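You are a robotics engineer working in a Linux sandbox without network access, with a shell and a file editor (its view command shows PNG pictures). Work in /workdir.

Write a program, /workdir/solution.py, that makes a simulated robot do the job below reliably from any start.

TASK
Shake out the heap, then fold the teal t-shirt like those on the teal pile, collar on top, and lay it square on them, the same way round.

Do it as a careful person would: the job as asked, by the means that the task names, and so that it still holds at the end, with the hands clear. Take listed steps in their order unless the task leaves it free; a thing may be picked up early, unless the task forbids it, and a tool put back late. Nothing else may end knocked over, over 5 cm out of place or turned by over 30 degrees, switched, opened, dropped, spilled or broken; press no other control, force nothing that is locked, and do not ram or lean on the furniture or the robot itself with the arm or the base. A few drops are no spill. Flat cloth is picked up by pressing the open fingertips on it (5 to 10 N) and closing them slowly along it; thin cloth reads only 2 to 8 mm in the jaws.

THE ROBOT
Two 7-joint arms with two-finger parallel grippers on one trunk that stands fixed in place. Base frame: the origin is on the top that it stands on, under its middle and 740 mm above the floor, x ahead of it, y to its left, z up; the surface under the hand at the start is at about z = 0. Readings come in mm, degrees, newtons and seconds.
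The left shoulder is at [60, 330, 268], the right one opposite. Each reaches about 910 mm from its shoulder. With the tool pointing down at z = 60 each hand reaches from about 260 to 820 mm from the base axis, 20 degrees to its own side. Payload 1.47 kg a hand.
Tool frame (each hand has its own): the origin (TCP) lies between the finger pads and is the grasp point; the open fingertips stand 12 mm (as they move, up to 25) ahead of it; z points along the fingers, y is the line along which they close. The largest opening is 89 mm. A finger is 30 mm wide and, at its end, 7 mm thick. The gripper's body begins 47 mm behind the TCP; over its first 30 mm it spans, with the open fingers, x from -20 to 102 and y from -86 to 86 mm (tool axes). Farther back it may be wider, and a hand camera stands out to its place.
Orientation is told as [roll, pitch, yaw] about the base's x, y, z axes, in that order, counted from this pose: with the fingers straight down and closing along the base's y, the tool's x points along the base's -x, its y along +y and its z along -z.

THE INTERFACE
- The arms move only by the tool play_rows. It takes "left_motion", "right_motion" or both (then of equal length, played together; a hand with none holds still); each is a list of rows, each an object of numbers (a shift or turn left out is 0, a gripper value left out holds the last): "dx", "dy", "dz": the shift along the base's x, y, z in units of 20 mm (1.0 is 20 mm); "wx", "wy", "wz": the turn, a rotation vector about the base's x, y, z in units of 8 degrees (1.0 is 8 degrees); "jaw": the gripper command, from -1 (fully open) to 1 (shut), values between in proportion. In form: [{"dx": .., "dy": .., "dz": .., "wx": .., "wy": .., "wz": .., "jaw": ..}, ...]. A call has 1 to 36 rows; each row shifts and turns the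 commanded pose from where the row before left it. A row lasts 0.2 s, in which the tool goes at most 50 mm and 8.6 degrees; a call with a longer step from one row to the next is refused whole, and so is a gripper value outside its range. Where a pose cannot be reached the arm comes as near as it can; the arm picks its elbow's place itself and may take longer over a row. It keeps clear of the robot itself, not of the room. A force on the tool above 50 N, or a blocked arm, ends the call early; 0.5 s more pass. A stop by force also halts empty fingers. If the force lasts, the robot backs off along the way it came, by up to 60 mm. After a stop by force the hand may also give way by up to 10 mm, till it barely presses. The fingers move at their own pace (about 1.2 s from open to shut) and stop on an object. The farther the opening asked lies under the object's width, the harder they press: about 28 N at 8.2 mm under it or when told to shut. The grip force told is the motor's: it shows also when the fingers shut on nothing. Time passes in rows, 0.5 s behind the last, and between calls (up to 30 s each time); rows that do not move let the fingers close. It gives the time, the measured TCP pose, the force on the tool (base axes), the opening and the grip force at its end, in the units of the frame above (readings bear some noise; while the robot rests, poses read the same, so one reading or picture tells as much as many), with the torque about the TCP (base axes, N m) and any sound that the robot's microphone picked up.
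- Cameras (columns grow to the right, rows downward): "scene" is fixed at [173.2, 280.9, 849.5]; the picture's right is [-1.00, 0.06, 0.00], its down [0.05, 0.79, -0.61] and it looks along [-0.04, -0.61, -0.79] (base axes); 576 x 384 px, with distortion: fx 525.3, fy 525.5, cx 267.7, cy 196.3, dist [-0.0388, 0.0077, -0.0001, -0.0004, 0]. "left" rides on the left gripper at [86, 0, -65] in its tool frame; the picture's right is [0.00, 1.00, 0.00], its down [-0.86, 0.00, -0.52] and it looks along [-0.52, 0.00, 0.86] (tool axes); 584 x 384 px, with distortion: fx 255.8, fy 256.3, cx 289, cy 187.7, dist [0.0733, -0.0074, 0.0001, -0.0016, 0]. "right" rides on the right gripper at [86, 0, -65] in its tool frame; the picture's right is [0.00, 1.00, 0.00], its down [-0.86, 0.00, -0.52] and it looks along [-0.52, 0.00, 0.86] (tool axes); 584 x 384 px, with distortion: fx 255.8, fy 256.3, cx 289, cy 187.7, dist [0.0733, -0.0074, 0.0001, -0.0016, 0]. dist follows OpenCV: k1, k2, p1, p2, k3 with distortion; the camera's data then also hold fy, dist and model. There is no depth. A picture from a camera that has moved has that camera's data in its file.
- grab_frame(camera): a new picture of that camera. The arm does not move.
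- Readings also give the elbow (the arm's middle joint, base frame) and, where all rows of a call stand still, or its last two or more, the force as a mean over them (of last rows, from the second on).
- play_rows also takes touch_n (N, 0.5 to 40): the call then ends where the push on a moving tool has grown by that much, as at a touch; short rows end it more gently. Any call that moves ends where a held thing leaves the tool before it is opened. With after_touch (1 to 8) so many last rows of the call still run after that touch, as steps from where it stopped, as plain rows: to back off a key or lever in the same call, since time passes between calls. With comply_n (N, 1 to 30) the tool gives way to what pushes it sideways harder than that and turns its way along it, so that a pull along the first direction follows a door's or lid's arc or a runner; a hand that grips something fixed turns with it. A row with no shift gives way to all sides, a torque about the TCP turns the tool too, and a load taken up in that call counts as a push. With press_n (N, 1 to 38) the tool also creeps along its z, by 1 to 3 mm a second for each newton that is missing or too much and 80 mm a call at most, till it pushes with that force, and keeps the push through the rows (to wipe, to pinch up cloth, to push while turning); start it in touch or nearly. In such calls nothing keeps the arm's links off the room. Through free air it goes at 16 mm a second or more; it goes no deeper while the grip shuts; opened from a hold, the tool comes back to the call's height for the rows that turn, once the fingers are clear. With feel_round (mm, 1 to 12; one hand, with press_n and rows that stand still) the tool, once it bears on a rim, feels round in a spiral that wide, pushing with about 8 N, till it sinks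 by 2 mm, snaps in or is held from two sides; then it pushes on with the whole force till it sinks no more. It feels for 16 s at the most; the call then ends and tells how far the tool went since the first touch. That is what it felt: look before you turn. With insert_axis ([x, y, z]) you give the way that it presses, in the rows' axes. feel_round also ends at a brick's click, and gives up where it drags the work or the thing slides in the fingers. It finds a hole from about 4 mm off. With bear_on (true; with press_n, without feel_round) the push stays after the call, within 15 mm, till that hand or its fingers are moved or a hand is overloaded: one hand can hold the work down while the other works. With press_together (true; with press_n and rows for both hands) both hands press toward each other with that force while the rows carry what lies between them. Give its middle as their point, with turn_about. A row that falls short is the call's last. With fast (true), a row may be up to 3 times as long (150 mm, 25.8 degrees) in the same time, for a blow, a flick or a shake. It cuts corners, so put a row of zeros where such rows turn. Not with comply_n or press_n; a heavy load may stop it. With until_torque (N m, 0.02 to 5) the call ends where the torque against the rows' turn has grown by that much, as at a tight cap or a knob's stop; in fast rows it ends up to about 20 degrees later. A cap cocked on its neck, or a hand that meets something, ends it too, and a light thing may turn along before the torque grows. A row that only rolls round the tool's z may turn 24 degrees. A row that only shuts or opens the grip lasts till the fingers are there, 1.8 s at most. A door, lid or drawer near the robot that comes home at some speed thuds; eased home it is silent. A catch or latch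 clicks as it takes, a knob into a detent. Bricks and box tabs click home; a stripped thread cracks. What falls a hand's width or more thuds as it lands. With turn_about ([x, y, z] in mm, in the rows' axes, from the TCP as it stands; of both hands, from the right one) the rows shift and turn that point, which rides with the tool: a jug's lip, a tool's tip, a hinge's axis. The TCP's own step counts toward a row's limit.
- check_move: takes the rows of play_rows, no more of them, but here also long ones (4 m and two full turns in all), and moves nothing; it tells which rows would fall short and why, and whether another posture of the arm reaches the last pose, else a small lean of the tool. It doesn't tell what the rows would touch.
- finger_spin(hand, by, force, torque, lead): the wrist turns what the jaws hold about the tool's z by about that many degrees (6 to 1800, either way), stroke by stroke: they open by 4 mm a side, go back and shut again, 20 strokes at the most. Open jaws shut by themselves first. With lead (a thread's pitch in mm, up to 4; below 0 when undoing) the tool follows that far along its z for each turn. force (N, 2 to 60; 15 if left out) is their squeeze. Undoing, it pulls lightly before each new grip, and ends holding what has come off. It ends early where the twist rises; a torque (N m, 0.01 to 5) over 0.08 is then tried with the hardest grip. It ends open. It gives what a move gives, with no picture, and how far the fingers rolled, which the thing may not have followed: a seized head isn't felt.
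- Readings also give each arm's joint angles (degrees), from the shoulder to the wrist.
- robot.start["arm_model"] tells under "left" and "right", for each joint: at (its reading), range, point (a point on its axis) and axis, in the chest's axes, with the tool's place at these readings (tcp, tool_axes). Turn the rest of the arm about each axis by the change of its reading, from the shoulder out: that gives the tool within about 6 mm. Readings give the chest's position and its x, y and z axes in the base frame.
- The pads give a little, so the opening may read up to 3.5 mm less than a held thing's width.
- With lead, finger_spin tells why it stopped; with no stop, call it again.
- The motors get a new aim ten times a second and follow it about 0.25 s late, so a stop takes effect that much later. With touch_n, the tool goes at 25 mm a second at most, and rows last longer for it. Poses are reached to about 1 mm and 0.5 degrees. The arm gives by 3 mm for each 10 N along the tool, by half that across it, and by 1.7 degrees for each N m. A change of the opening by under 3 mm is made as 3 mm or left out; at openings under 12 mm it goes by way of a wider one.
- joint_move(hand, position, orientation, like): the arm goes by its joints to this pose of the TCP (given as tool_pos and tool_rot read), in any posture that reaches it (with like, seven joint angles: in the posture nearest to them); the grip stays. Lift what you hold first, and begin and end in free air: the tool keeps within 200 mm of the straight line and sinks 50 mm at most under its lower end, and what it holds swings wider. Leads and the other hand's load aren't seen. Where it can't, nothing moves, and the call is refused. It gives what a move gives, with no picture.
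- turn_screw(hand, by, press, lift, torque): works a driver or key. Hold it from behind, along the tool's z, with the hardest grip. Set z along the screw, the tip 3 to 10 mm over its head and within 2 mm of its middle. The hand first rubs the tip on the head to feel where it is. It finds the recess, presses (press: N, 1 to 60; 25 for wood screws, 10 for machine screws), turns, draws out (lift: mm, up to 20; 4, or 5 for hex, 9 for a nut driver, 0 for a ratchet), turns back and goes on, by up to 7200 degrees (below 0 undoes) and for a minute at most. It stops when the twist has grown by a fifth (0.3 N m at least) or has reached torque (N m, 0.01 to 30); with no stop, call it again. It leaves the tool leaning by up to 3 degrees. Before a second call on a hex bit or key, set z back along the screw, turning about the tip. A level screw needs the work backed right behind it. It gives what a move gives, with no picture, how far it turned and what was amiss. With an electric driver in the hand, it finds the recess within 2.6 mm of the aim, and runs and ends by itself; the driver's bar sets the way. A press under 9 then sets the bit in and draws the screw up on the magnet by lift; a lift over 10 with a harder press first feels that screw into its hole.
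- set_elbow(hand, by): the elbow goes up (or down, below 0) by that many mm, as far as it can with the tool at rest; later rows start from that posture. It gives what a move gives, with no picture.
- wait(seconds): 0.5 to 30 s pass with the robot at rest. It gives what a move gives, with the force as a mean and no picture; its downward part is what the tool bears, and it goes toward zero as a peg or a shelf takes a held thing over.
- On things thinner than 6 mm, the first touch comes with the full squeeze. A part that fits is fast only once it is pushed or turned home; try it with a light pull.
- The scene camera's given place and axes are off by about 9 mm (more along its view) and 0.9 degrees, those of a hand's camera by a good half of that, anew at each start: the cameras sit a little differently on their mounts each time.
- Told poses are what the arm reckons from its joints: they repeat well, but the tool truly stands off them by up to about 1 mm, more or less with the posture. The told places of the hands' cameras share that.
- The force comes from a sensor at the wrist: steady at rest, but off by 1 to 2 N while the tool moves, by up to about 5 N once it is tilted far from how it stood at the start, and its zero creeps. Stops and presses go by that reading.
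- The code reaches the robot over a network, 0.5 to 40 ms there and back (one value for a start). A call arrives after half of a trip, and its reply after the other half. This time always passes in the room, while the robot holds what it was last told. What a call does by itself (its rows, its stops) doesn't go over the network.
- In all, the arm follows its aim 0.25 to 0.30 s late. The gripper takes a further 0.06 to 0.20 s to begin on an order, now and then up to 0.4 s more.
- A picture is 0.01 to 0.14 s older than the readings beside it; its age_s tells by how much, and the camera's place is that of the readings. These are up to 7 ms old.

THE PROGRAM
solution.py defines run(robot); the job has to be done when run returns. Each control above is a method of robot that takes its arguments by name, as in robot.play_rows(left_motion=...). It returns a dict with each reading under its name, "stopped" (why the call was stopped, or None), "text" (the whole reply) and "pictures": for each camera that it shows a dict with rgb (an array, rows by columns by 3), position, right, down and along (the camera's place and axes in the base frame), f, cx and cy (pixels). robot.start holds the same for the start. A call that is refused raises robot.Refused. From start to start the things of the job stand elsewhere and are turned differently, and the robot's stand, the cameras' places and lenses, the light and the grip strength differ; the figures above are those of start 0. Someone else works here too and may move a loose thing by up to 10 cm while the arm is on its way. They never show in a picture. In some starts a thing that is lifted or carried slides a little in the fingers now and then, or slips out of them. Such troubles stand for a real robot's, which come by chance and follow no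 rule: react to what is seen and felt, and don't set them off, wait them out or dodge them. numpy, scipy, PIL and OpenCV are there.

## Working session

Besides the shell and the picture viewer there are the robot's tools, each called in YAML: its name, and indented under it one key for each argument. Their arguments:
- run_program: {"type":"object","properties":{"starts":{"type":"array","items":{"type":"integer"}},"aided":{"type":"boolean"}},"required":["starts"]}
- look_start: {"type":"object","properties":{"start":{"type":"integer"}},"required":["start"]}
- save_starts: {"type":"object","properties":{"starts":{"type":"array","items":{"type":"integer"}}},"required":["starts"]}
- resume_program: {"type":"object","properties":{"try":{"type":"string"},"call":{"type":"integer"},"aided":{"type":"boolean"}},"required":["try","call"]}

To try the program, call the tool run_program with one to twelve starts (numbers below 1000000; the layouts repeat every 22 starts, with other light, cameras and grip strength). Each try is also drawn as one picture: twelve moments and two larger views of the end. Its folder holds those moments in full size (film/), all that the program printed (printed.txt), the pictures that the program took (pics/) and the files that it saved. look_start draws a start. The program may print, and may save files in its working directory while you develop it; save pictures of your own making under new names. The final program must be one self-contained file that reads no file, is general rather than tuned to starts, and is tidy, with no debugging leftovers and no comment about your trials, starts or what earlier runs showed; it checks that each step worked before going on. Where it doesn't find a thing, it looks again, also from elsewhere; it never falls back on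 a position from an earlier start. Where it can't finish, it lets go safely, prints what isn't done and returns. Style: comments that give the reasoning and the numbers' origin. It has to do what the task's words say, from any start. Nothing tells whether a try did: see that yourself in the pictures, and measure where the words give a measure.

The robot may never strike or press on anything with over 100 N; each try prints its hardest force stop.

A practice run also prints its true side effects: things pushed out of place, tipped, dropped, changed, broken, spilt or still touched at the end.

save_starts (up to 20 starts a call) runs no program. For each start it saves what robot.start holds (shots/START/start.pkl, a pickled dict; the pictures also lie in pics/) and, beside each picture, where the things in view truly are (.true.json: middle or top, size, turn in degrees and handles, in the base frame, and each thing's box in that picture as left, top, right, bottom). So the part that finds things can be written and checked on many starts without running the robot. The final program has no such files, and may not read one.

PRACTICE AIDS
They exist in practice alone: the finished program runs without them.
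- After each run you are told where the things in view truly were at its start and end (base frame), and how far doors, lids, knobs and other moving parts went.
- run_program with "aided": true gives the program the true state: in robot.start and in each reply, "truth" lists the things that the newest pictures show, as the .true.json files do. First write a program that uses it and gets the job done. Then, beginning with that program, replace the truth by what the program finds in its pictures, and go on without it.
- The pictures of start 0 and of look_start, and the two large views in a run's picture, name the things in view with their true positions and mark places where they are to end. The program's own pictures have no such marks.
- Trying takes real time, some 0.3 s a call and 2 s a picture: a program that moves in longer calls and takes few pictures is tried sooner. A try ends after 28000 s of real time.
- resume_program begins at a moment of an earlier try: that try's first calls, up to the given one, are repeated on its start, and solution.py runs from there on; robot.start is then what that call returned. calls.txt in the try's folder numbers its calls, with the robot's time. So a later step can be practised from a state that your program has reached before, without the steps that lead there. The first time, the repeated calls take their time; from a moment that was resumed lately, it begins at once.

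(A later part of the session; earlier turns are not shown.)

View /workdir/pics/a.png

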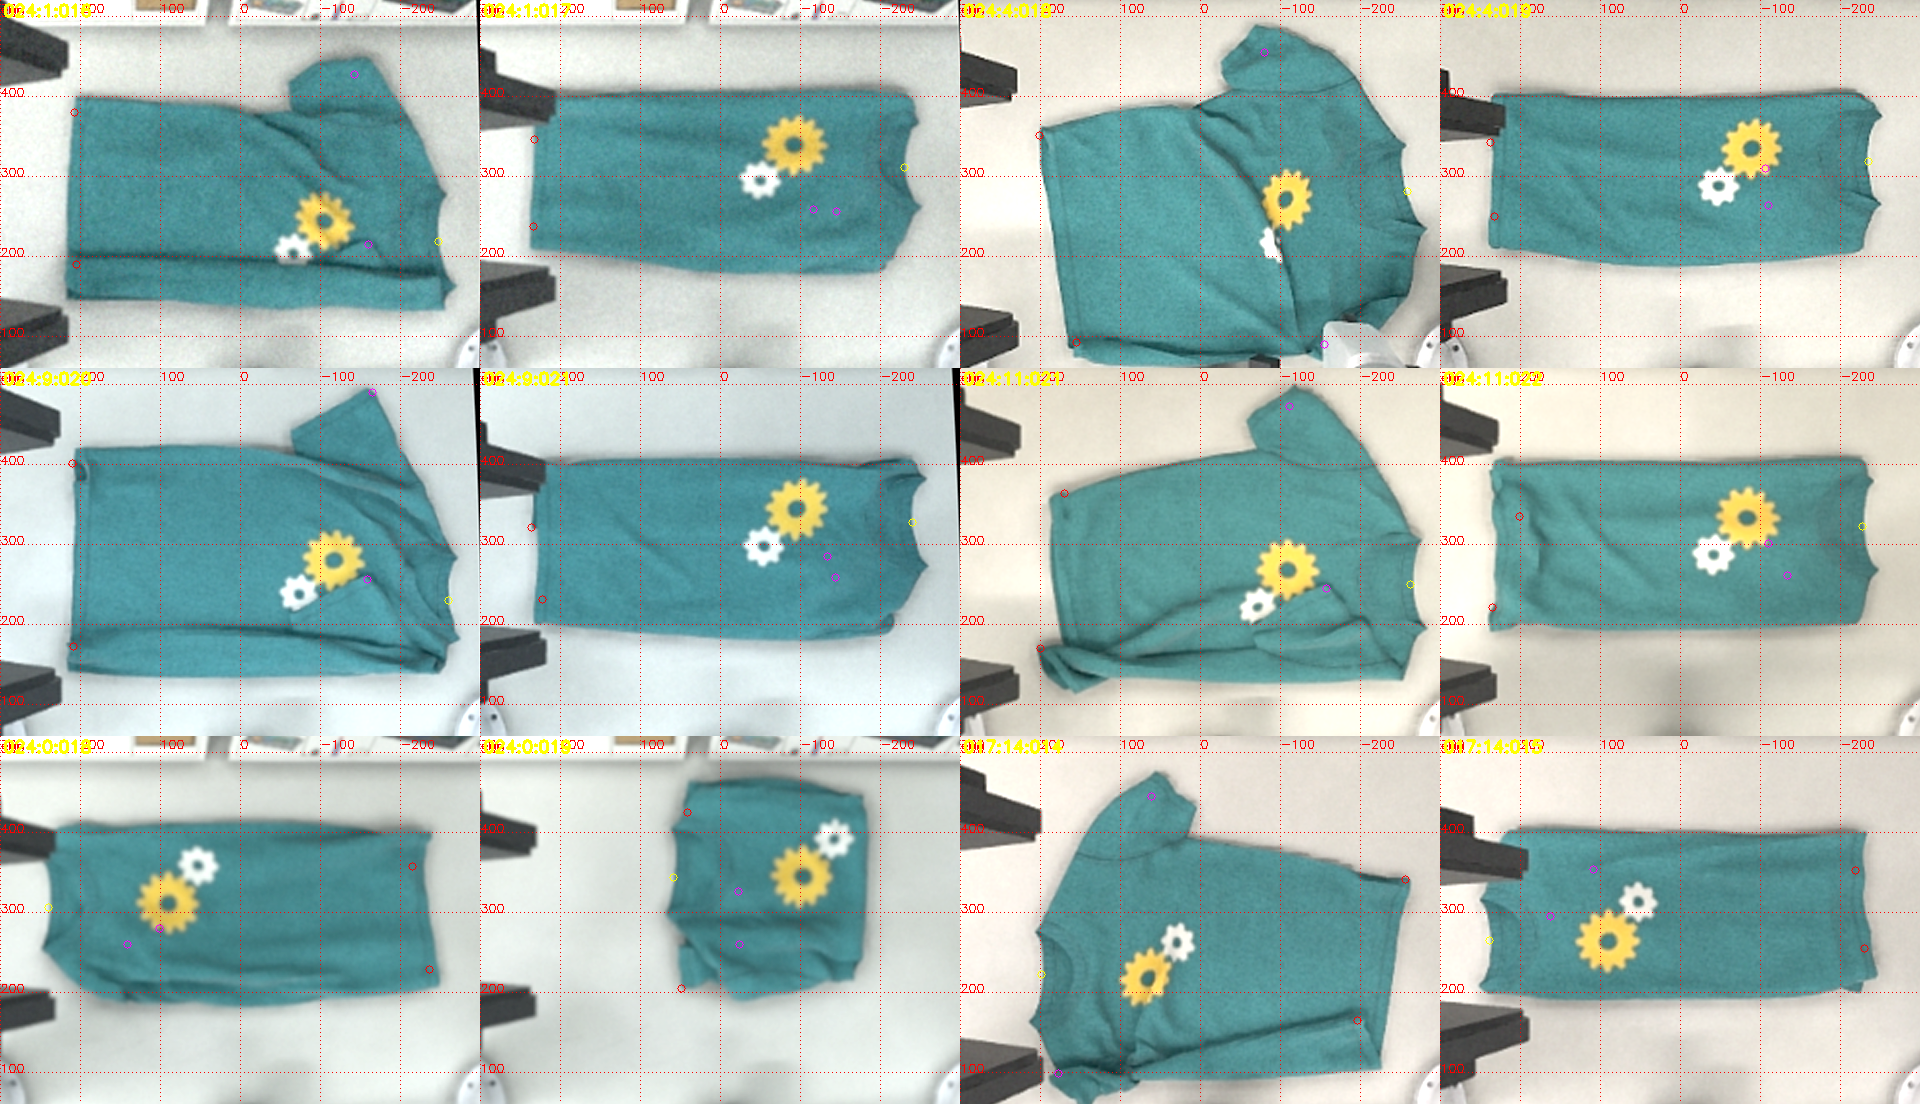

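```bash
cd /workdir; ls; ls dev; wc -l dev/*.py; cat dev/e_job.py
```

```text
dev
old
pics
runs
shots
solution.py
start0
__pycache__
a_base.py
after.sh
b_view.py
c_shape.py
d_cell.py
dbg.py
e_job.py
elbow.py
gaps.py
mock.py
orth.py
sheetv.py
show.py
slab.py
story.py
t_cal.py
t_fit.py
t_mock.py
t_mock2.py
vis.py
  271 dev/a_base.py
  138 dev/b_view.py
  294 dev/c_shape.py
  190 dev/d_cell.py
   39 dev/dbg.py
  439 dev/e_job.py
   14 dev/elbow.py
   10 dev/gaps.py
   28 dev/mock.py
   31 dev/orth.py
   20 dev/sheetv.py
   11 dev/show.py
    5 dev/slab.py
   36 dev/story.py
   41 dev/t_cal.py
   23 dev/t_fit.py
   21 dev/t_mock.py
    5 dev/t_mock2.py
   43 dev/vis.py
 1659 total
from d_cell import *

HANG_Z = 535.0
GEAR = np.array([0.0, 162.0])
FOLD_U, HALF_V = 88.0, 240.0
PACKET = np.array([232.0, 205.0])
ROUNDS = 11

Laid = collections.namedtuple("Laid", "ends pleats expected")


def on_side(u, v, side):
    return np.array([side * u, v], float)


def corner_grip(corner):
    tip, outward, _ = corner
    return Grip(tip - 15 * outward, heading(outward) + 90, 40, 50)


class Job(Cell):
    def __init__(self, robot):
        super().__init__(robot)
        self.matcher = Matcher()
        self.towel_home = self.parking = None
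        self.laid = None
        self.face_up = False
        self.guesses = 0
        self.rounds = 0

    # ---- the towel
    def find_towel(self, near):
        found = patches(orange(self.look("left").plan(25.0)) & disc(near, 260), 5000)
        return places(found[0]).mean(0) if found else None

    def move_towel(self, source, goal):
        arms, grasp = self.arms, Pose(at(source, 36), 90)
        arms.go({"left": [grasp.but(z=200), grasp.but(z=90), grasp]}, {"left": OPEN})
        arms.fingers({"left": 0})
        ends = [grasp.but(p=at(p - [30, 0], 130)) for p in (source, goal)]
        arms.go({"left": ends + [grasp.but(p=at(goal, 70)), grasp.but(p=at(goal, 42))]})
        arms.fingers({"left": OPEN})
        arms.go({"left": grasp.but(p=at(goal, 170))})

    def clear_towel(self):
        self.arms.go({"left": overhead("left"), "right": ready("right")})
        self.towel_home = self.find_towel([self.far - 100, 0])
        self.parking = np.array([self.far - 130, 460])
        note("towel", self.towel_home)
        self.move_towel(self.towel_home, self.parking)

    def return_towel(self):
        self.withdraw({"left": looking_down(at(self.parking + [0, -20], 330), 90), "right": ready("right")})
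        self.move_towel(self.find_towel(self.parking), self.towel_home)
        self.arms.go({"left": overhead("left")})
        note("towel back", self.find_towel(self.towel_home), self.towel_home)

    # ---- hanging and laying
    def shake(self):
        self.arms.play({h: [{"dz": -4}, {"dz": 4}] * 3 + [{}] for h in self.held}, fast=True)
        self.check_grips()

    def trail_path(self, hand, pose):
        s, x = SIDE[hand], min(300, self.far - 170)
        return [pose.back(60), Pose([x, 0.5 * pose.p[1], 330], 90 * s, (0, -10 * s)), Pose([x, -60 * s, 660], 90 * s, (0, -50 * s))]

    def trail(self):
        """Shakes the shirt by one hand and draws it out along the table."""
        arms, (hand,) = self.arms, self.held
        s, x = SIDE[hand], min(300, self.far - 170)
        note("trail", hand)
        self.laid, self.face_up, self.guesses = None, False, 0
        self.withdraw({OTHER[hand]: aside(OTHER[hand])})
        arms.go({hand: self.trail_path(hand, arms.pose[hand])})
        self.shake()
        arms.go({hand: [Pose([x, -200 * s, 600], 90 * s, (0, -50 * s)), Pose([x, 60 * s, 440], 90 * s, (0, -35 * s)),
                        Pose([x, 310 * s, 150], 90 * s, (0, -15 * s))]})
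        self.check_grips()

    def centre_y(self):
        return float(np.clip(self.pile.corners()[:, 1].max() + 250, 0, 25))

    def span(self):
        return norm(self.arms.pose["left"].p - self.arms.pose["right"].p)

    def hang_paths(self, poses):
        a, b = (poses[h].p[:2] for h in HANDS)
        span = max(norm(a - b), 245)
        paths = {h: [poses[h].back(70)] for h in HANDS}
        for s, z in ((0.25, 210), (0.65, 360), (1, HANG_Z)):
            middle = (1 - s) * (a + b) / 2 + s * np.array([self.far - 45, self.centre_y()])
            half = ((1 - s) * norm(a - b) + s * span) / 2 * way(90 + (1 - s) * wrap(heading(a - b) - 90))
            for h in HANDS:
                paths[h].append(poses[h].toward(Pose(poses[h].p, 90 * SIDE[h]), s).but(p=at(middle + SIDE[h] * half, z)))
        return paths

    def hang(self):
        """Lifts the shirt by both hands, draws it taut and shakes it."""
        arms = self.arms
        arms.go(self.hang_paths(arms.pose))
        self.check_grips()
        apart = (610 - self.span()) / 2
        slack = arms.move({h: arms.pose[h].but(by=[0, SIDE[h] * apart, 0]) for h in HANDS}, step=5, touch_n=1.5)
        self.check_grips()
        if slack:
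            raise Trouble("the shirt doesn't come taut")
        arms.go({h: arms.pose[h].but(by=[0, -SIDE[h] * 7, 0]) for h in HANDS})
        self.shake()

    def abreast(self, x, z, lean_x=0.0, widest=400.0):
        """Both hands on a line across the table, as far apart as they are, each leaning clear of its own column."""
        poses = {}
        for h in HANDS:
            xy = np.array([x, np.clip(self.centre_y() + SIDE[h] * self.span() / 2, -widest, widest)])
            lean = np.clip((250 - norm(xy - self.arms.foot[h])) / 4.5, 0, np.clip((self.span() - 250) / 4.5, 0, 25))
            poses[h] = Pose(at(xy, z), 90 * SIDE[h], (lean_x, SIDE[h] * lean))
        return poses

    def lay(self, points=None):
        """Lays the hanging shirt down toward the robot; points are the shirt points that the hands should hold."""
        arms, span, start = self.arms, self.span(), self.far - 5
        expected, depth = None, 450 if span < 320 else 350
        if points and abs(span - norm(points["left"] - points["right"])) < 45:
            expected = fold_through(points["left"], points["right"])
            depth = Lie(*expected, 0, 0, 0).beyond(SHIRT)[:, 0].max()
        for nearest in (90, 105, 130, 170, 220):
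            end = max(nearest, start - depth - 5)
            pleats = max(0, depth + 5 - (start - end))
            marks = [self.abreast(start, depth + 25), self.abreast(end + 120, pleats + 160, widest=245),
                     self.abreast(end, pleats + 48, widest=200), self.abreast(end, 42, widest=200)]
            paths = {h: [mark[h] for mark in marks] for h in HANDS}
            if arms.can({h: p + [p[-1].back(90)] for h, p in paths.items()}):
                break
        else:
            raise Trouble("no room to lay the shirt down")
        note("lay", span, float(depth), float(end), float(pleats), expected is not None)
        arms.go(paths, step=36)
        self.check_grips()
        ends = [np.array([end - pleats - 12, self.centre_y() + SIDE[h] * span / 2]) for h in HANDS]
        self.laid = Laid(ends, MAP_X < end + 35 if pleats > 30 else None, expected)
        self.face_up = expected is not None and not self.face_up

    def look_down(self, level=5.0):
        hand = OTHER[self.held[0]] if self.held else "left"
        self.withdraw({hand: overhead(hand)} if self.held else {"left": overhead("left"), "right": ready("right")})
        return self.sight(hand, level, self.laid and self.laid.pleats)

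    def put_down(self):
        """Lowers whatever the hands hold and lets go of it."""
        arms = self.arms
        low = {h: arms.pose[h].but(z=70) for h in self.held if arms.pose[h].p[2] > 140 and arms.gap(h) > 1.2}
        for pose in low.values():
            pose.p[0] = np.clip(pose.p[0], 240, self.far - 130)
            pose.p[1] = np.clip(pose.p[1], -200, 260)
            pose.lean *= 0
        if low and arms.can(low):
            arms.move(low)
        self.laid = None
        self.let_go(HANDS)
        self.withdraw({h: ready(h) for h in HANDS})

    # ---- opening out
    def take_pair(self, grips):
        """Pinches with the free hand or with both, so that both hold the shirt; gives the hand of each grip, or None."""
        orders = [[OTHER[self.held[0]]]] if len(grips) == 1 else [HANDS, HANDS[::-1]]
        for hands in orders:
            order = dict(zip(hands, grips))
            xy = {h: order[h].xy if h in order else self.arms.pose[h].p[:2] for h in HANDS}
            turn = wrap(heading(xy["left"] - xy["right"]) - 90)
            if abs(turn) > 105 or norm(xy["left"] - xy["right"]) < 215:
                continue
            if len(order) == 2 and self.held:
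                keeper = self.held[0]
                self.let_go([keeper])
                self.withdraw({keeper: ready(keeper)})
            poses = self.plan_pinch(order, {h: 90 * SIDE[h] + turn for h in order}, self.hang_paths)
            if poses:
                self.pinch(poses, order)
                return hands
        return None

    def judge_face(self, sight, lie):
        """The print tells which face is up; where pleats or the flap may hide it, the count of turns has to."""
        place = lie.place(GEAR)[0]
        if lie.beyond(GEAR)[0, 0] > 0 and np.sum(norm(sight.print_ - place) < 65) * CELL ** 2 > 1600:
            self.face_up = True
        elif sight.printed < 200 and lie.covered(GEAR)[0] < 10 and read(sight.sure, place)[0] > 35:
            self.face_up = False

    def fold_grips(self, sight, lie, side):
        """The grips on the line where a side is to be folded under, or None unless the outline bears both out."""
        top, hem = (lie.spot(sight, on_side(FOLD_U, v, side)) for v in (35, LENGTH - 20))
        if not (top and hem and hem.sure):
            return None
        neck = sight.peak(top.xy - 31 * top.outward - 35 * top.down, -top.down)
        if neck is None and not top.sure:
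            return None
        xy = top.xy if neck is None else neck + 31 * top.outward + 33 * top.down
        if abs(norm(xy - hem.xy) - (LENGTH - 55)) > 35:
            return None
        return [Grip(p, heading(xy - hem.xy) + 90, 0) for p in (xy, hem.xy)]

    def holds(self, lie, far_side, lengthwise):
        """The shirt points to pinch next, the best first: one beside the kept hand's, or two."""
        kept = lie.crease()[HANDS.index(self.held[0])] if self.held else None
        for s in (far_side, -far_side):
            hem, shoulder = on_side(150, LENGTH - 20, s), on_side(135, 68, s)
            if kept is not None and norm(kept - hem) < 90:
                yield [shoulder], hem
            elif lengthwise or kept is None:
                yield [hem, shoulder], None
            if kept is not None and s * kept[0] > 150 and kept[1] < 230:
                yield [hem], kept - [s * 15, 0]
        yield [on_side(150, LENGTH - 20, s) for s in (1, -1)], None

    def take_known(self, sight, lie):
        """Takes the shirt by points that its lie reveals, and lays it more open or folds its sides under."""
        far_side = max((1, -1), key=lambda s: lie.beyond([s * 100, 240])[0, 0])
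        lengthwise = lie.direction(on_side(150, 240, far_side), [far_side, 0])[0] > 0.75
        self.judge_face(sight, lie)
        grips = self.fold_grips(sight, lie, far_side) if lengthwise and self.face_up and lie.match > 0.84 else None
        if grips and self.take_pair(grips):
            note("hold", "fold")
            self.hang()
            self.fold_sides()
            return True
        for points, kept in self.holds(lie, far_side, lengthwise):
            spots = [lie.spot(sight, uv) for uv in points]
            if not all(spot and (spot.sure or self.laid.expected) for spot in spots):
                continue
            by_hem = len(points) == 2 and points[0][1] == points[1][1]
            hands = self.take_pair([Grip(spot.xy, heading(spot.down if by_hem else spot.outward), 40) for spot in spots])
            if hands:
                note("hold", "hem" if by_hem else "side", points, kept)
                self.hang()
                self.lay({OTHER[hands[0]]: kept} | dict(zip(hands, points)))
                self.let_go(self.held[:1] if by_hem or not self.laid.expected else HANDS)
                return True
        return False

    def take_corners(self, sight):
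        """Takes the shirt by corners of its outline, whichever part of it they may be."""
        arms, corners, was_laid = self.arms, sight.corners(), self.laid is not None
        middle = places(sight.mask).mean(0)

        def ranked(reach):
            return sorted(corners, key=lambda c: -reach(c[0]) - 70 * min(c[2], 1.2))

        self.guesses += 1
        if self.held and self.guesses <= 4:
            keeper = self.held[0]
            best = ranked(lambda xy: xy[0] if was_laid else norm(xy - arms.pose[keeper].p[:2]))
            note("corners", [(np.round(c[0]).tolist(), round(c[2], 2)) for c in best])
            for corner in best[:2]:
                if self.take_pair([corner_grip(corner)]):
                    self.hang()
                    self.lay()
                    fresh = OTHER[keeper]
                    self.let_go([keeper if was_laid or arms.gap(fresh) < max(5.2, arms.gap(keeper) - 1) else fresh])
                    return
        if self.held and was_laid and self.guesses > 4:
            return self.trail()
        if self.held:
            self.put_down()
        best = ranked(lambda xy: xy[0])
        if self.guesses <= 4:
            partners = [c for c in best[1:] if c[2] > 0.55 and norm(c[0] - best[0][0]) > (260 if was_laid else 380)]
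            for partner in partners[:2]:
                hands = self.take_pair([corner_grip(best[0]), corner_grip(partner)])
                if hands:
                    self.hang()
                    self.lay()
                    self.let_go(hands[1:])
                    return
        for corner in (best if was_laid else ranked(lambda xy: norm(xy - middle)))[:6]:
            for hand in HANDS if corner[0][1] > -220 else HANDS[::-1]:
                grips = {hand: corner_grip(corner)}
                self.withdraw({OTHER[hand]: aside(OTHER[hand])})
                poses = self.plan_pinch(grips, {hand: 90 * SIDE[hand]}, lambda p: {hand: self.trail_path(hand, p[hand])[:2]})
                if poses:
                    self.pinch(poses, grips)
                    return self.trail()
        raise Trouble("no corner of the shirt is in reach")

    def open_out(self, sight):
        lie = self.matcher.fit(sight, *self.laid.ends, self.laid.expected) if self.laid else None
        note("lie", sight, lie)
        if not (lie and lie.match > 0.78 and self.take_known(sight, lie)):
            self.take_corners(sight)

    # ---- folding
    def fold_sides(self):
        near = min(190.0, self.far - 265)
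        marks = [self.abreast(*m) for m in ((near + 160, 385), (near, 234), (near + 50, 179), (near + 180, 62, -20), (near + 203, 38, -25))]
        self.arms.go({h: [mark[h] for mark in marks] for h in HANDS}, step=26)
        self.check_grips()
        self.let_go(HANDS, 30)
        self.laid, self.face_up, self.guesses = None, False, 0

    def neat(self, sight, length, leeway):
        """The sight as a strip or packet of this length with the print in its place, or None."""
        if self.held or sight.printed < 1600:
            return None
        gear_ahead = length / 2 - 151
        block = Folded(sight.mask, sight.print_, heading(gear_ahead * (sight.print_.mean(0) - places(sight.mask).mean(0))))
        faults = np.abs([(block.size[0] - length) / leeway, (block.size[1] - PACKET[1]) / 13, block.sticks_out / 14,
                         (1 - block.filled) / 0.1, (block.gear[0] - gear_ahead) / 20, block.gear[1] / 17])
        if faults[0] < 4:
            note("block", block, np.round(faults * 100).astype(int))
        return block if faults.max() < 1 + max(0, self.rounds - 10) / 25 else None

    def tows(self, shirt, goal):
        """The ways to tow a packet from the table onto the pile with their costs, the best first."""
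        wall = self.pile.corners()[:, 1].min() - 25
        found = [Tow(shirt, goal.moved(-13 * way(goal.heading + hitch)), hitch, leads)
                 for hitch in (-195, -180, -165, -105, -90, -75) for leads in itertools.product((0.2, 0.35, 0.55), repeat=2)]
        return sorted(((tow.cost(self.arms.foot["right"], self.far, wall), tow) for tow in found), key=lambda option: option[0])

    def fold_in_half(self, strip):
        ahead, half = strip.gear[0] - (HALF_V - GEAR[1]), strip.size[1] / 2 - 22
        grips = {h: Grip(strip.point(ahead, SIDE[h] * half), strip.heading, 0, 50) for h in HANDS}
        y = max(-50, self.pile.corners()[:, 1].max() + 230)
        packets = [Block([min(330, self.far - 15 - np.abs(way(a)) @ [164, 102]), y], a, PACKET) for a in range(-15, 91, 15)
                   if abs(a - strip.heading) < 150]
        packets.sort(key=lambda p: self.tows(p, self.pile)[0][0] + 0.1 * abs(p.heading - strip.heading))

        def paths(poses):
            turn = packet.heading - strip.heading
            marks = [(strip.point(ahead + a, 0), 0, z) for a, z in ((0, 45), (50, 140), (150, 250), (200, 295))]
            lay = [(packet.point(a - 106, 0), turn, z) for a, z in ((315, 295), (315, 255), (285, 225), (190, 212), (20, 62), (0, 40))]
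            marks += [((1 - s) * marks[-1][0] + s * lay[0][0], s * turn, 295) for s in (0.2, 0.4, 0.6, 0.8)] + lay
            return {h: [poses[h].spun(poses[h].yaw + a).but(p=at(xy + SIDE[h] * half * way(strip.heading + a + 90), z))
                        for xy, a, z in marks] for h in HANDS}

        for packet in packets:
            poses = self.plan_pinch(grips, {h: 90 * SIDE[h] for h in HANDS}, paths)
            if poses:
                break
        else:
            raise Trouble("the arms can't make the half fold")
        note("hold", "half", packet)
        self.pinch(poses, grips)
        self.arms.go(paths(poses), step=26)
        self.check_grips()
        self.let_go(HANDS, 30)

    # ---- laying it on the pile
    def tow_path(self, tow, pose, on_pile):
        end, foot, wall = tow.run[-1], self.arms.foot["right"], self.pile.corners()[:, 1].min() - 25
        heights = ([0, end], [88, 84]) if on_pile else ([0, 15, 130, end - 90, end], [45, 55, 128, 128, 76])
        path = []
        for run in np.linspace(0, end, 2 + int(end / 30)):
            x, y, now = (np.interp(run, tow.run, values) for values in (*tow.grips.T, tow.headings))
            lean = -(0 if on_pile else min(20, run / 4)) * way(now + tow.hitch)
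            lean[1] = min(lean[1], np.degrees((y - wall - 110) / 269))
            inward, reach = unit(foot - [x, y]), norm(foot - [x, y])
            lean += max(0, min(30, np.degrees((235 - reach) / 269)) - lean @ inward) * inward
            path.append(Pose([x, y, np.interp(run, *heights)], pose.yaw + now - tow.headings[0], lean))
        return path + [path[-1].back(70)]

    def draw(self, tows, on_pile):
        """Draws the packet along the first of these ways that the arm can go; gives that way."""
        for tow in tows:
            grips = {"right": Grip(tow.grips[0], tow.headings[0] + 90 * round(tow.hitch / 90), 0, 60, on_pile * PILE_TOP)}
            poses = self.plan_pinch(grips, {"right": -150}, lambda p: {"right": self.tow_path(tow, p["right"], on_pile)})
            if poses:
                note("hold", "tow", tow.hitch, tow.grips[::10].round().tolist(), tow.headings[::10].round())
                self.pinch(poses, grips)
                path = self.tow_path(tow, poses["right"], on_pile)
                self.arms.go({"right": path[:-1]}, step=20)
                self.check_grips()
                self.let_go(["right"], 40)
                self.arms.go({"right": [path[-1], path[-1].but(z=280)]})
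                return tow
        raise Trouble("the arm can't draw the shirt onto the pile")

    def on_pile(self, guess, gear):
        """Where the packet and the pile's top shirt lie now."""
        plan = self.pile_view().plan(PILE_TOP + 12)
        note("scene", self.robot)
        seen = min(gears(plan), key=lambda xy: norm(xy - guess.point(*gear)), default=None)
        if seen is None:
            raise Trouble("the shirt's print doesn't show on the pile")
        mask = max(patches(shirts(plan), 20000), key=lambda m: read(m, seen)[0])
        return stacked(mask, guess.moved(seen - guess.point(*gear)), self.pile)

    def deliver(self, packet):
        self.withdraw({"left": aside("left")})
        self.find_pile()
        self.withdraw({"right": ready("right")})
        options = self.tows(packet, self.pile)
        note("tows", [(round(c), t.hitch) for c, t in options[:5]])
        tow = self.draw([tow for _, tow in options[:24:3]], False)
        shirt = Block(self.pile.middle, self.pile.heading, packet.size)
        for _ in range(3):
            shirt, pile = self.on_pile(shirt, packet.gear)
            shift, turn = pile.local(shirt.middle), wrap(shirt.heading - pile.heading)
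            error = (np.abs(shift) + shirt.size[::-1] / 2 * abs(way(turn)[1])).max()
            note("on pile", shirt, pile, shift, turn, error)
            if error < 16 or norm(shift) < 14:
                return
            hitch = wrap(heading(pile.middle - shirt.middle) - shirt.heading)
            goal = shirt.moved((pile.middle - shirt.middle) * max(0.1, 1 - 14 / norm(shift)))
            self.draw([Tow(shirt, goal, hitch)], True)

    def work(self):
        for self.rounds in range(ROUNDS):
            try:
                sight = self.look_down()
                if sight is None:
                    raise Trouble("the shirt isn't seen")
                packet, strip = self.neat(sight, PACKET[0], 12), self.neat(sight, LENGTH - 3, 22)
                if packet or strip:
                    note("lie", sight, None)
                if packet:
                    return self.deliver(packet)
                if strip:
                    self.fold_in_half(strip)
                else:
                    self.open_out(sight)
            except Trouble as why:
                note("trouble", why)
                self.put_down()
        raise Trouble("the shirt didn't come to lie folded on the pile")


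def run(robot):
    job = Job(robot)
    note("job", job)
    try:
        job.survey()
        job.find_pile()
        job.clear_towel()
        job.work()
    except Trouble as why:
        print("Not done:", why)
        job.put_down()
        note("lie", job.look_down(), None)
    job.return_towel()
```

```bash
cd /workdir; cat dev/a_base.py; cat dev/d_cell.py
```

```text
import collections
import itertools

import cv2
import numpy as np
from scipy import ndimage as ndi
from scipy.optimize import least_squares
from scipy.spatial.transform import Rotation

HANDS = ("left", "right")
SIDE = {"left": 1, "right": -1}
OTHER = {"left": "right", "right": "left"}
OPEN = 88.8
DOWN = np.diag([-1.0, 1.0, -1.0])
UP = np.array([0.0, 0.0, 1.0])


def note(*a):
    HOOK[0](*a)


HOOK = [lambda *a: None]


class Trouble(Exception):
    """A step didn't work; the text says which."""


def unit(v):
    v = np.asarray(v, float)
    return v / max(np.linalg.norm(v), 1e-9)


def norm(v):
    return np.linalg.norm(v, axis=-1)


def heading(v):
    return np.degrees(np.arctan2(v[1], v[0]))


def way(angle):
    return np.array([np.cos(np.radians(angle)), np.sin(np.radians(angle))])


def wrap(angle):
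    return (angle + 180.0) % 360.0 - 180.0


def at(xy, z):
    return np.array([xy[0], xy[1], z], float)


def turned(rotvec):
    return Rotation.from_rotvec(rotvec, degrees=True).as_matrix()


def rotation(angle):
    c, s = way(angle)
    return np.array([[c, -s], [s, c]])


class Pose:
    """A tool pose: place, yaw about the vertical (not wrapped, so that a path knows which way the wrist
    winds) and lean, a level vector that says to where and by how many degrees the fingers swing from straight down."""

    def __init__(self, p, yaw, lean=(0.0, 0.0)):
        self.p, self.yaw, self.lean = np.array(p, float), float(yaw), np.array(lean, float)

    def axes(self):
        return turned([self.lean[1], -self.lean[0], 0]) @ turned([0, 0, self.yaw]) @ DOWN

    def but(self, p=None, z=None, yaw=None, lean=None, by=None):
        q = Pose(self.p if p is None else p, self.yaw if yaw is None else yaw, self.lean if lean is None else lean)
        if z is not None:
            q.p[2] = z
        if by is not None:
            q.p += by
        return q

    def spun(self, yaw):
        """The same pose turned about the vertical, lean and all."""
        return Pose(self.p, yaw, rotation(yaw - self.yaw) @ self.lean)

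    def back(self, distance):
        return self.but(by=-distance * self.axes()[:, 2])

    def points(self, in_tool):
        return self.p + np.asarray(in_tool, float) @ self.axes().T

    def toward(self, other, s):
        return Pose(self.p + s * (other.p - self.p), self.yaw + s * (other.yaw - self.yaw),
                    self.lean + s * (other.lean - self.lean))

    @staticmethod
    def of(p, axes, near_yaw):
        z = axes[:, 2]
        lean = unit(z[:2]) * np.degrees(np.arccos(np.clip(-z[2], -1, 1)))
        y = (turned([-lean[1], lean[0], 0]) @ axes)[:, 1]
        return Pose(p, near_yaw + wrap(heading(y) - 90 - near_yaw), lean)

    def __repr__(self):
        return f"<{np.round(self.p)} {self.yaw:.0f} {np.round(self.lean)}>"


def jaw(gap):
    return float(np.clip(1 - 2 * gap / OPEN, -1, 1))


def row(a, b):
    turn = Rotation.from_matrix(b.axes() @ a.axes().T).as_rotvec(degrees=True)
    return dict(zip(("dx", "dy", "dz", "wx", "wy", "wz"), map(float, np.r_[(b.p - a.p) / 20, turn / 8])))


def between(paths, step, turn_step):
    """Cuts the hands' paths (lists of poses, the n-th of each at the same moment) into even steps."""
    def count(a, b):
        turn = max(np.hypot(b.yaw - a.yaw, norm(b.lean - a.lean)),
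                   np.degrees(Rotation.from_matrix(b.axes() @ a.axes().T).magnitude()))
        return int(max(1, np.ceil(norm(b.p - a.p) / step), np.ceil(turn / turn_step)))

    counts = np.max([[count(a, b) for a, b in zip(p, p[1:])] for p in paths.values()], axis=0)
    return {h: p[:1] + [a.toward(b, (i + 1) / n) for a, b, n in zip(p, p[1:], counts) for i in range(n)]
            for h, p in paths.items()}


class Chain:
    """One arm's kinematics, from the model in robot.start."""

    def __init__(self, model, chest):
        self.zero = np.array(model["at"])
        self.axis = np.array([unit(a) for a in model["axis"]])
        self.point = np.array(model["point"]) + chest
        self.tcp = np.array(model["tcp"]) + chest
        self.tool = np.array(model["tool_axes"]).T
        self.range = np.array(model["range"])
        self.foot = self.point[0, :2]

    def forward(self, q):
        turn, shift, axes, points = np.eye(3), np.zeros(3), [], []
        for a, p, r in zip(self.axis, self.point, turned(self.axis * (q - self.zero)[:, None])):
            axes.append(turn @ a)
            points.append(turn @ p + shift)
            shift, turn = shift + turn @ (p - r @ p), turn @ r
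        return turn @ self.tcp + shift, turn @ self.tool, np.array(axes), np.array(points)

    def inverse(self, pose):
        """Joint angles with the elbow up and the upper arm untwisted."""
        sense = self.axis[0, 2]
        bearing = heading(pose.p[:2] - self.foot)
        q = np.array([sense * bearing, -20, 0, 120, 0, 80, -sense * wrap(pose.yaw - bearing - 180)])
        for _ in range(60):
            p, axes, spin, points = self.forward(q)
            miss = np.r_[pose.p - p, 200 * Rotation.from_matrix(pose.axes() @ axes.T).as_rotvec(), -50 * np.radians(q[2])]
            jac = np.vstack([np.cross(spin, p - points).T, 200 * spin.T, 50 * np.eye(7)[2]])
            step = np.linalg.solve(jac.T @ jac + 50 * np.eye(7), jac.T @ miss)
            q = np.clip(q + np.degrees(step * min(1, 0.25 / np.abs(step).max())), *self.range.T)
        return q


# The hand as balls (x, y, z, radius in the tool's axes): knuckles, camera, motor, flange, wrist.
BALLS = np.array([[0, 0, -10, 25], [0, 42, -68, 34], [0, -42, -68, 34], [72, 0, -72, 34], [0, 0, -120, 52],
                  [0, 0, -190, 50], [0, 0, -265, 60.0]])


def hands_apart(a, b):
    centres = [pose.points(BALLS[:, :3]) for pose in (a, b)]
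    return (norm(centres[0][:, None] - centres[1]) - BALLS[:, 3] - BALLS[:, 3:]).min()


class Arms:
    """Moves the two hands and keeps the poses that they were last told."""

    def __init__(self, robot):
        self.robot, self.reply = robot, robot.start
        chest = np.array(robot.start["chest position"])
        self.chain = {h: Chain(robot.start["arm_model"][h], chest) for h in HANDS}
        self.foot = {h: self.chain[h].foot for h in HANDS}
        self.pose = {}
        for h in HANDS:
            self.pose[h] = self.measured(h)

    def measured(self, hand):
        p = np.array(self.reply[hand + "_tool_pos"])
        axes = Rotation.from_euler("xyz", self.reply[hand + "_tool_rot"], degrees=True).as_matrix() @ DOWN
        near = self.pose[hand].yaw if hand in self.pose else 0.0
        return Pose.of(p, axes, near)

    def gap(self, hand):
        return self.reply[hand + "_finger_gap"]

    def force(self, hand):
        return np.array(self.reply[hand + "_contact_force"])

    def play(self, rows, **options):
        self.reply = self.robot.play_rows(**{h + "_motion": r for h, r in rows.items()}, **options)
        note("play", self, len(next(iter(rows.values()))), options)
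        if self.reply["stopped"] or "press_n" in options or "out of reach" in self.reply["text"]:
            self.pose.update({h: self.measured(h) for h in rows})
            return False
        return True

    def from_here(self, paths):
        return {h: [self.pose[h]] + (p if isinstance(p, list) else [p]) for h, p in paths.items()}

    def wound(self, hand, pose):
        """About how far the last joint stands from the middle of its range at a pose."""
        return pose.yaw - heading(pose.p[:2] - self.foot[hand]) - 180 * SIDE[hand]

    def can(self, paths):
        """Whether the arms reach all of these paths; None where the wrists or the hands' nearness rule them out."""
        paths = self.from_here(paths)
        if any(abs(self.wound(h, pose)) > 170 for h, path in paths.items() for pose in path[1:]):
            note("can: wrist")
            return None
        fine = between(paths, 40, 15)
        count = len(next(iter(fine.values())))
        pairs = zip(*(fine.get(h, [self.pose[h]] * count) for h in HANDS))
        if min(hands_apart(a, b) for a, b in pairs) < min(12, hands_apart(*self.pose.values())):
            note("can: hands too near")
            return None
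        long = between(paths, 400, 70)
        rows = {h + "_motion": [row(a, b) for a, b in zip(p, p[1:])][:36] for h, p in long.items()}
        try:
            text = self.robot.check_move(**rows)["text"]
        except self.robot.Refused as why:
            note("can: refused", why)
            return False
        if "short" in text:
            note("can:", text[:150])
        return "short" not in text

    def move(self, paths, gaps=None, step=45.0, **options):
        """Plays lists of poses; says whether the hands got to the end."""
        stops = between(self.from_here(paths), step, 8.0)
        rows = {h: [row(a, b) for a, b in zip(p, p[1:])] for h, p in stops.items()}
        for h, gap in (gaps or {}).items():
            rows[h][0]["jaw"] = jaw(gap)
        total = len(next(iter(rows.values())))
        for i in range(0, total, 36):
            goals = {h: stops[h][min(i + 36, total)] for h in rows}
            self.pose.update(goals)
            if not self.play({h: r[i:i + 36] for h, r in rows.items()}, **options):
                for h in rows:
                    nearest = min(stops[h][i:i + 37], key=lambda s: norm(s.p - self.pose[h].p) + abs(wrap(s.yaw - self.pose[h].yaw)))
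                    self.pose[h].yaw = nearest.yaw + wrap(self.pose[h].yaw - nearest.yaw)
                if self.reply["stopped"] or max(norm(self.pose[h].p - goals[h].p) for h in rows) > 8:
                    return False
        return True

    def go(self, paths, gaps=None, step=45.0):
        if not self.move(paths, gaps, step):
            raise Trouble("a move ended early: " + (self.reply["stopped"] or "out of reach"))

    def swing(self, hand, pose):
        """Goes by the joints into a posture with the elbow up."""
        like = self.chain[hand].inverse(pose)
        angles = Rotation.from_matrix(pose.axes() @ DOWN).as_euler("xyz", degrees=True)
        try:
            self.reply = self.robot.joint_move(hand=hand, position=pose.p.tolist(), orientation=angles.tolist(),
                                               like=like.tolist())
        except self.robot.Refused as why:
            note("refused", hand, pose, why)
            return self.move({hand: pose})
        self.pose[hand] = pose
        self.pose[hand] = self.measured(hand)
        note("swing", self, np.round(like))
        return not self.reply["stopped"]

    def fingers(self, gaps):
        self.play({h: [{"jaw": jaw(g)}] for h, g in gaps.items()})
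from c_shape import *

PILE_SIZE, PILE_GEAR, PILE_TOP = np.array([222.0, 197.0]), np.array([-45.0, 19.0]), 41.0


def looking_down(p, yaw):
    """The hand's camera looks 31 degrees off the fingers, so this lean sets it straight down."""
    return Pose(p, yaw, -31 * way(yaw))


def ready(hand):
    return Pose([300, 270 * SIDE[hand], 290], 90 * SIDE[hand])


def aside(hand):
    return Pose([330, 400 * SIDE[hand], 400], 90 * SIDE[hand], (0, -20 * SIDE[hand]))


def overhead(hand):
    return looking_down([280, 170 * SIDE[hand], 530], 90 * SIDE[hand])


def approach(pose):
    return [pose.back(130), pose]


def gears(plan):
    """The middles of the yellow gears that show on teal cloth."""
    return [places(gear).mean(0) for gear in patches(yellow(plan) & shirts(plan), 1500)]


class Grip:
    """Where to pinch, along which heading the jaws shut, by how many degrees that may be off, from what opening,
    and how high the cloth's bed lies."""

    def __init__(self, xy, across, play, opening=56.0, level=0.0):
        self.xy, self.across, self.play, self.opening, self.level = np.array(xy, float), across, play, opening, level


class Cell:
    """The work place, and the looks and grips that all steps use."""

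    def __init__(self, robot):
        self.robot, self.arms = robot, Arms(robot)
        self.mount = {h: np.zeros(6) for h in HANDS}
        self.far, self.pile = None, None
        self.held = []

    def picture(self, hand):
        reply = self.robot.grab_frame(camera=hand)
        note("look", reply["pictures"][hand], reply.get("truth"), self.mount[hand])
        return reply["pictures"][hand]

    def look(self, hand):
        return View(self.picture(hand), self.mount[hand])

    def survey(self):
        arms, points = self.arms, []
        arms.swing("right", ready("right").but(by=[0, -100, 100]))
        for hand in HANDS:
            s, pictures = SIDE[hand], [self.robot.start["pictures"][hand]]
            arms.swing(hand, looking_down([380, 160 * s, 420], 30 * s))
            pictures.append(self.picture(hand))
            for pose in (Pose([330, 20 * s, 380], 90 * s, (20, -31 * s)), overhead(hand), looking_down([380, 100 * s, 420], 150 * s)):
                arms.go({hand: pose})
                pictures.append(self.picture(hand))
            self.mount[hand], shared = mount_error(pictures)
            points.append(shared)
            arms.go({hand: ready(hand).but(by=[0, 60 * s, 60])})
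        x, _, z = np.vstack(points).T
        feet = (x - 0.57 * z)[(z > 15) & (z < 270) & (x > 380)]
        self.far = np.median(feet)
        note("survey", self.mount["left"], self.mount["right"], self.far, len(feet))

    def pile_view(self, shift=(0, 0)):
        above = np.array([260.0, -520.0]) if self.pile is None else np.clip(self.pile.middle, [200, -540], [320, -440])
        goal = looking_down(at(above + shift + [0, 40], 380), -270)
        on_the_way = [looking_down([330, -400, 390], -190)] if self.arms.pose["right"].yaw > -170 else []
        self.arms.go({"right": on_the_way + [goal]})
        return self.look("right")

    def find_pile(self):
        for shift in ((0, 0), (70, 80), (0, 120)):
            plan = self.pile_view(shift).plan(PILE_TOP - 3)
            cloth = shirts(plan)
            field = inside_by(cloth)
            guesses = [Block(gear - rotation(angle) @ PILE_GEAR, angle, PILE_SIZE)
                       for gear in gears(plan) if gear[1] < -200 for angle in range(-180, 180, 3)]
            scores = [np.mean(np.exp(-(read(field, along(guess.corners())) / 14) ** 2)) for guess in guesses]
            if scores and max(scores) > 0.4:
                guess = guesses[np.argmax(scores)]
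                mask = patches(cloth & guess.mask(22), 0)[0]
                self.pile = Folded(mask, places(yellow(plan) & mask), guess.heading)
                note("pile", self.pile, max(scores))
                return
        raise Trouble("the pile isn't seen")

    def sight(self, hand, level, unsure=None):
        """The shirt as a hand sees it from where it is."""
        view = self.look(hand)
        plan = view.plan(level)
        known = (MAP_X < self.far + 12) & ~self.pile.mask(14) & (plan.sum(2) > 0)
        shown = known.copy()
        other = self.arms.pose[OTHER[hand]]
        for centre, radius in zip(other.points(BALLS[:, :3]), BALLS[:, 3]):
            if centre[2] < view.at[2] - 100:
                scale = view.at[2] / (view.at[2] - centre[2])
                known &= ~disc(view.at + scale * (centre - view.at), 1.25 * scale * radius)
        found = patches(shirts(plan * shown[..., None]), 6000)
        if not found:
            return None
        print_ = places(yellow(plan) & ndi.binary_erosion(found[0], iterations=3))
        return Sight(found[0], known if unsure is None else known & ~unsure, print_)

    def roomy(self, pose, opening):
        """Whether the gripper's body clears the table and the leaflets."""
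        wide = 44 + opening / 2
        x, _, z = pose.points([[-20, wide, -47], [-20, -wide, -47], [20, wide, -47], [20, -wide, -47], [102, 30, -47],
                               [102, -30, -47], [15, opening / 2 + 8, 22], [-15, opening / 2 + 8, 22],
                               [15, -opening / 2 - 8, 22], [-15, -opening / 2 - 8, 22]]).T
        return z[:6].min() > 14 and (x - 0.57 * np.maximum(z, 0)).max() < self.far - 5

    def pinch_poses(self, hand, grip, yaw_wanted):
        """The tool poses for a grip with their costs, the most natural first."""
        foot, found = self.arms.foot[hand], []
        reach = norm(grip.xy - foot)
        for half, off, tilt in itertools.product(range(-4, 5), np.unique(grip.play * np.linspace(-1, 1, 5)),
                                                 (0, 12, -12, 22, -22, 32, -32)):
            yaw, lean = grip.across - 90 + 180 * half + off, np.radians(abs(tilt))
            pose = Pose(at(grip.xy, 10 + 21 * np.cos(lean) + 15 * np.sin(lean)), yaw, tilt * way(yaw))
            if abs(self.arms.wound(hand, pose)) > 158:
                continue
            wrist = norm(pose.back(269).p[:2] - foot)
            if 185 < wrist < 720 and wrist > min(reach - 30, 330) and self.roomy(pose, grip.opening):
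                cost = abs(yaw - yaw_wanted) / 70 + abs(off) / 20 + abs(tilt) / 14 + max(0, 225 - wrist) / 15
                found.append((cost, pose.but(by=grip.level * UP)))
        return sorted(found, key=lambda option: option[0])

    def plan_pinch(self, grips, yaws, then):
        """Poses for the grips from which the paths that then(poses) gives can be gone, or None."""
        options = [self.pinch_poses(h, g, yaws[h])[:24] for h, g in grips.items()]
        patience = 100
        for choice in sorted(itertools.product(*options), key=lambda c: sum(cost for cost, _ in c)):
            poses = dict(self.arms.pose, **{h: pose for h, (_, pose) in zip(grips, choice)})
            if hands_apart(*poses.values()) < 15:
                continue
            after = then(poses)
            verdict = self.arms.can({h: (approach(poses[h]) if h in grips else [poses[h]] * 2) + after[h] for h in after})
            if verdict:
                return {h: poses[h] for h in grips}
            patience -= 1 if verdict is None else 12
            if patience <= 0:
                break
        note("no plan", [(h, g.xy, round(g.across), len(o)) for (h, g), o in zip(grips.items(), options)])
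        return None

    def pinch(self, poses, grips):
        note("pinch", poses)
        self.arms.go({h: approach(p) for h, p in poses.items()}, {h: grips[h].opening for h in poses})
        self.arms.play({h: [{}, {}, {"jaw": 1}, {}] for h in poses}, press_n=5)
        self.held += list(poses)
        self.check_grips()

    def check_grips(self):
        empty = [h for h in self.held if self.arms.gap(h) < 1.2]
        if empty:
            raise Trouble(f"the {empty[0]} hand holds no cloth")

    def let_go(self, hands, opening=48.0):
        self.arms.fingers({h: max(opening, self.arms.gap(h)) for h in hands})
        self.held = [h for h in self.held if h not in hands]

    def withdraw(self, goals):
        """Takes empty hands up and out of the work to these poses."""
        arms = self.arms
        if all(norm(arms.pose[h].p - goal.p) < 5 for h, goal in goals.items()):
            return
        for out in (90, 40):
            paths = {h: [arms.pose[h].back(out if arms.pose[h].p[2] < 200 else 0),
                         arms.pose[h].toward(goal, 0.5).but(z=max(220, arms.pose[h].p[2])), goal] for h, goal in goals.items()}
            if arms.can(paths) and arms.move(paths):
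                return
        for h in sorted(goals, key=lambda h: norm(arms.pose[h].p[:2] - arms.foot[h])):
            outward = at(unit(arms.pose[h].p[:2] - arms.foot[h]), 0)
            for step in (120 * UP, 90 * outward + 90 * UP, 90 * outward + 30 * UP, 40 * UP):
                if arms.pose[h].p[2] < 130 and arms.can({h: arms.pose[h].but(by=step)}):
                    arms.move({h: arms.pose[h].but(by=step)})
            if not arms.swing(h, ready(h)):
                raise Trouble(f"the {h} arm can't get clear")
        arms.go(goals)
```

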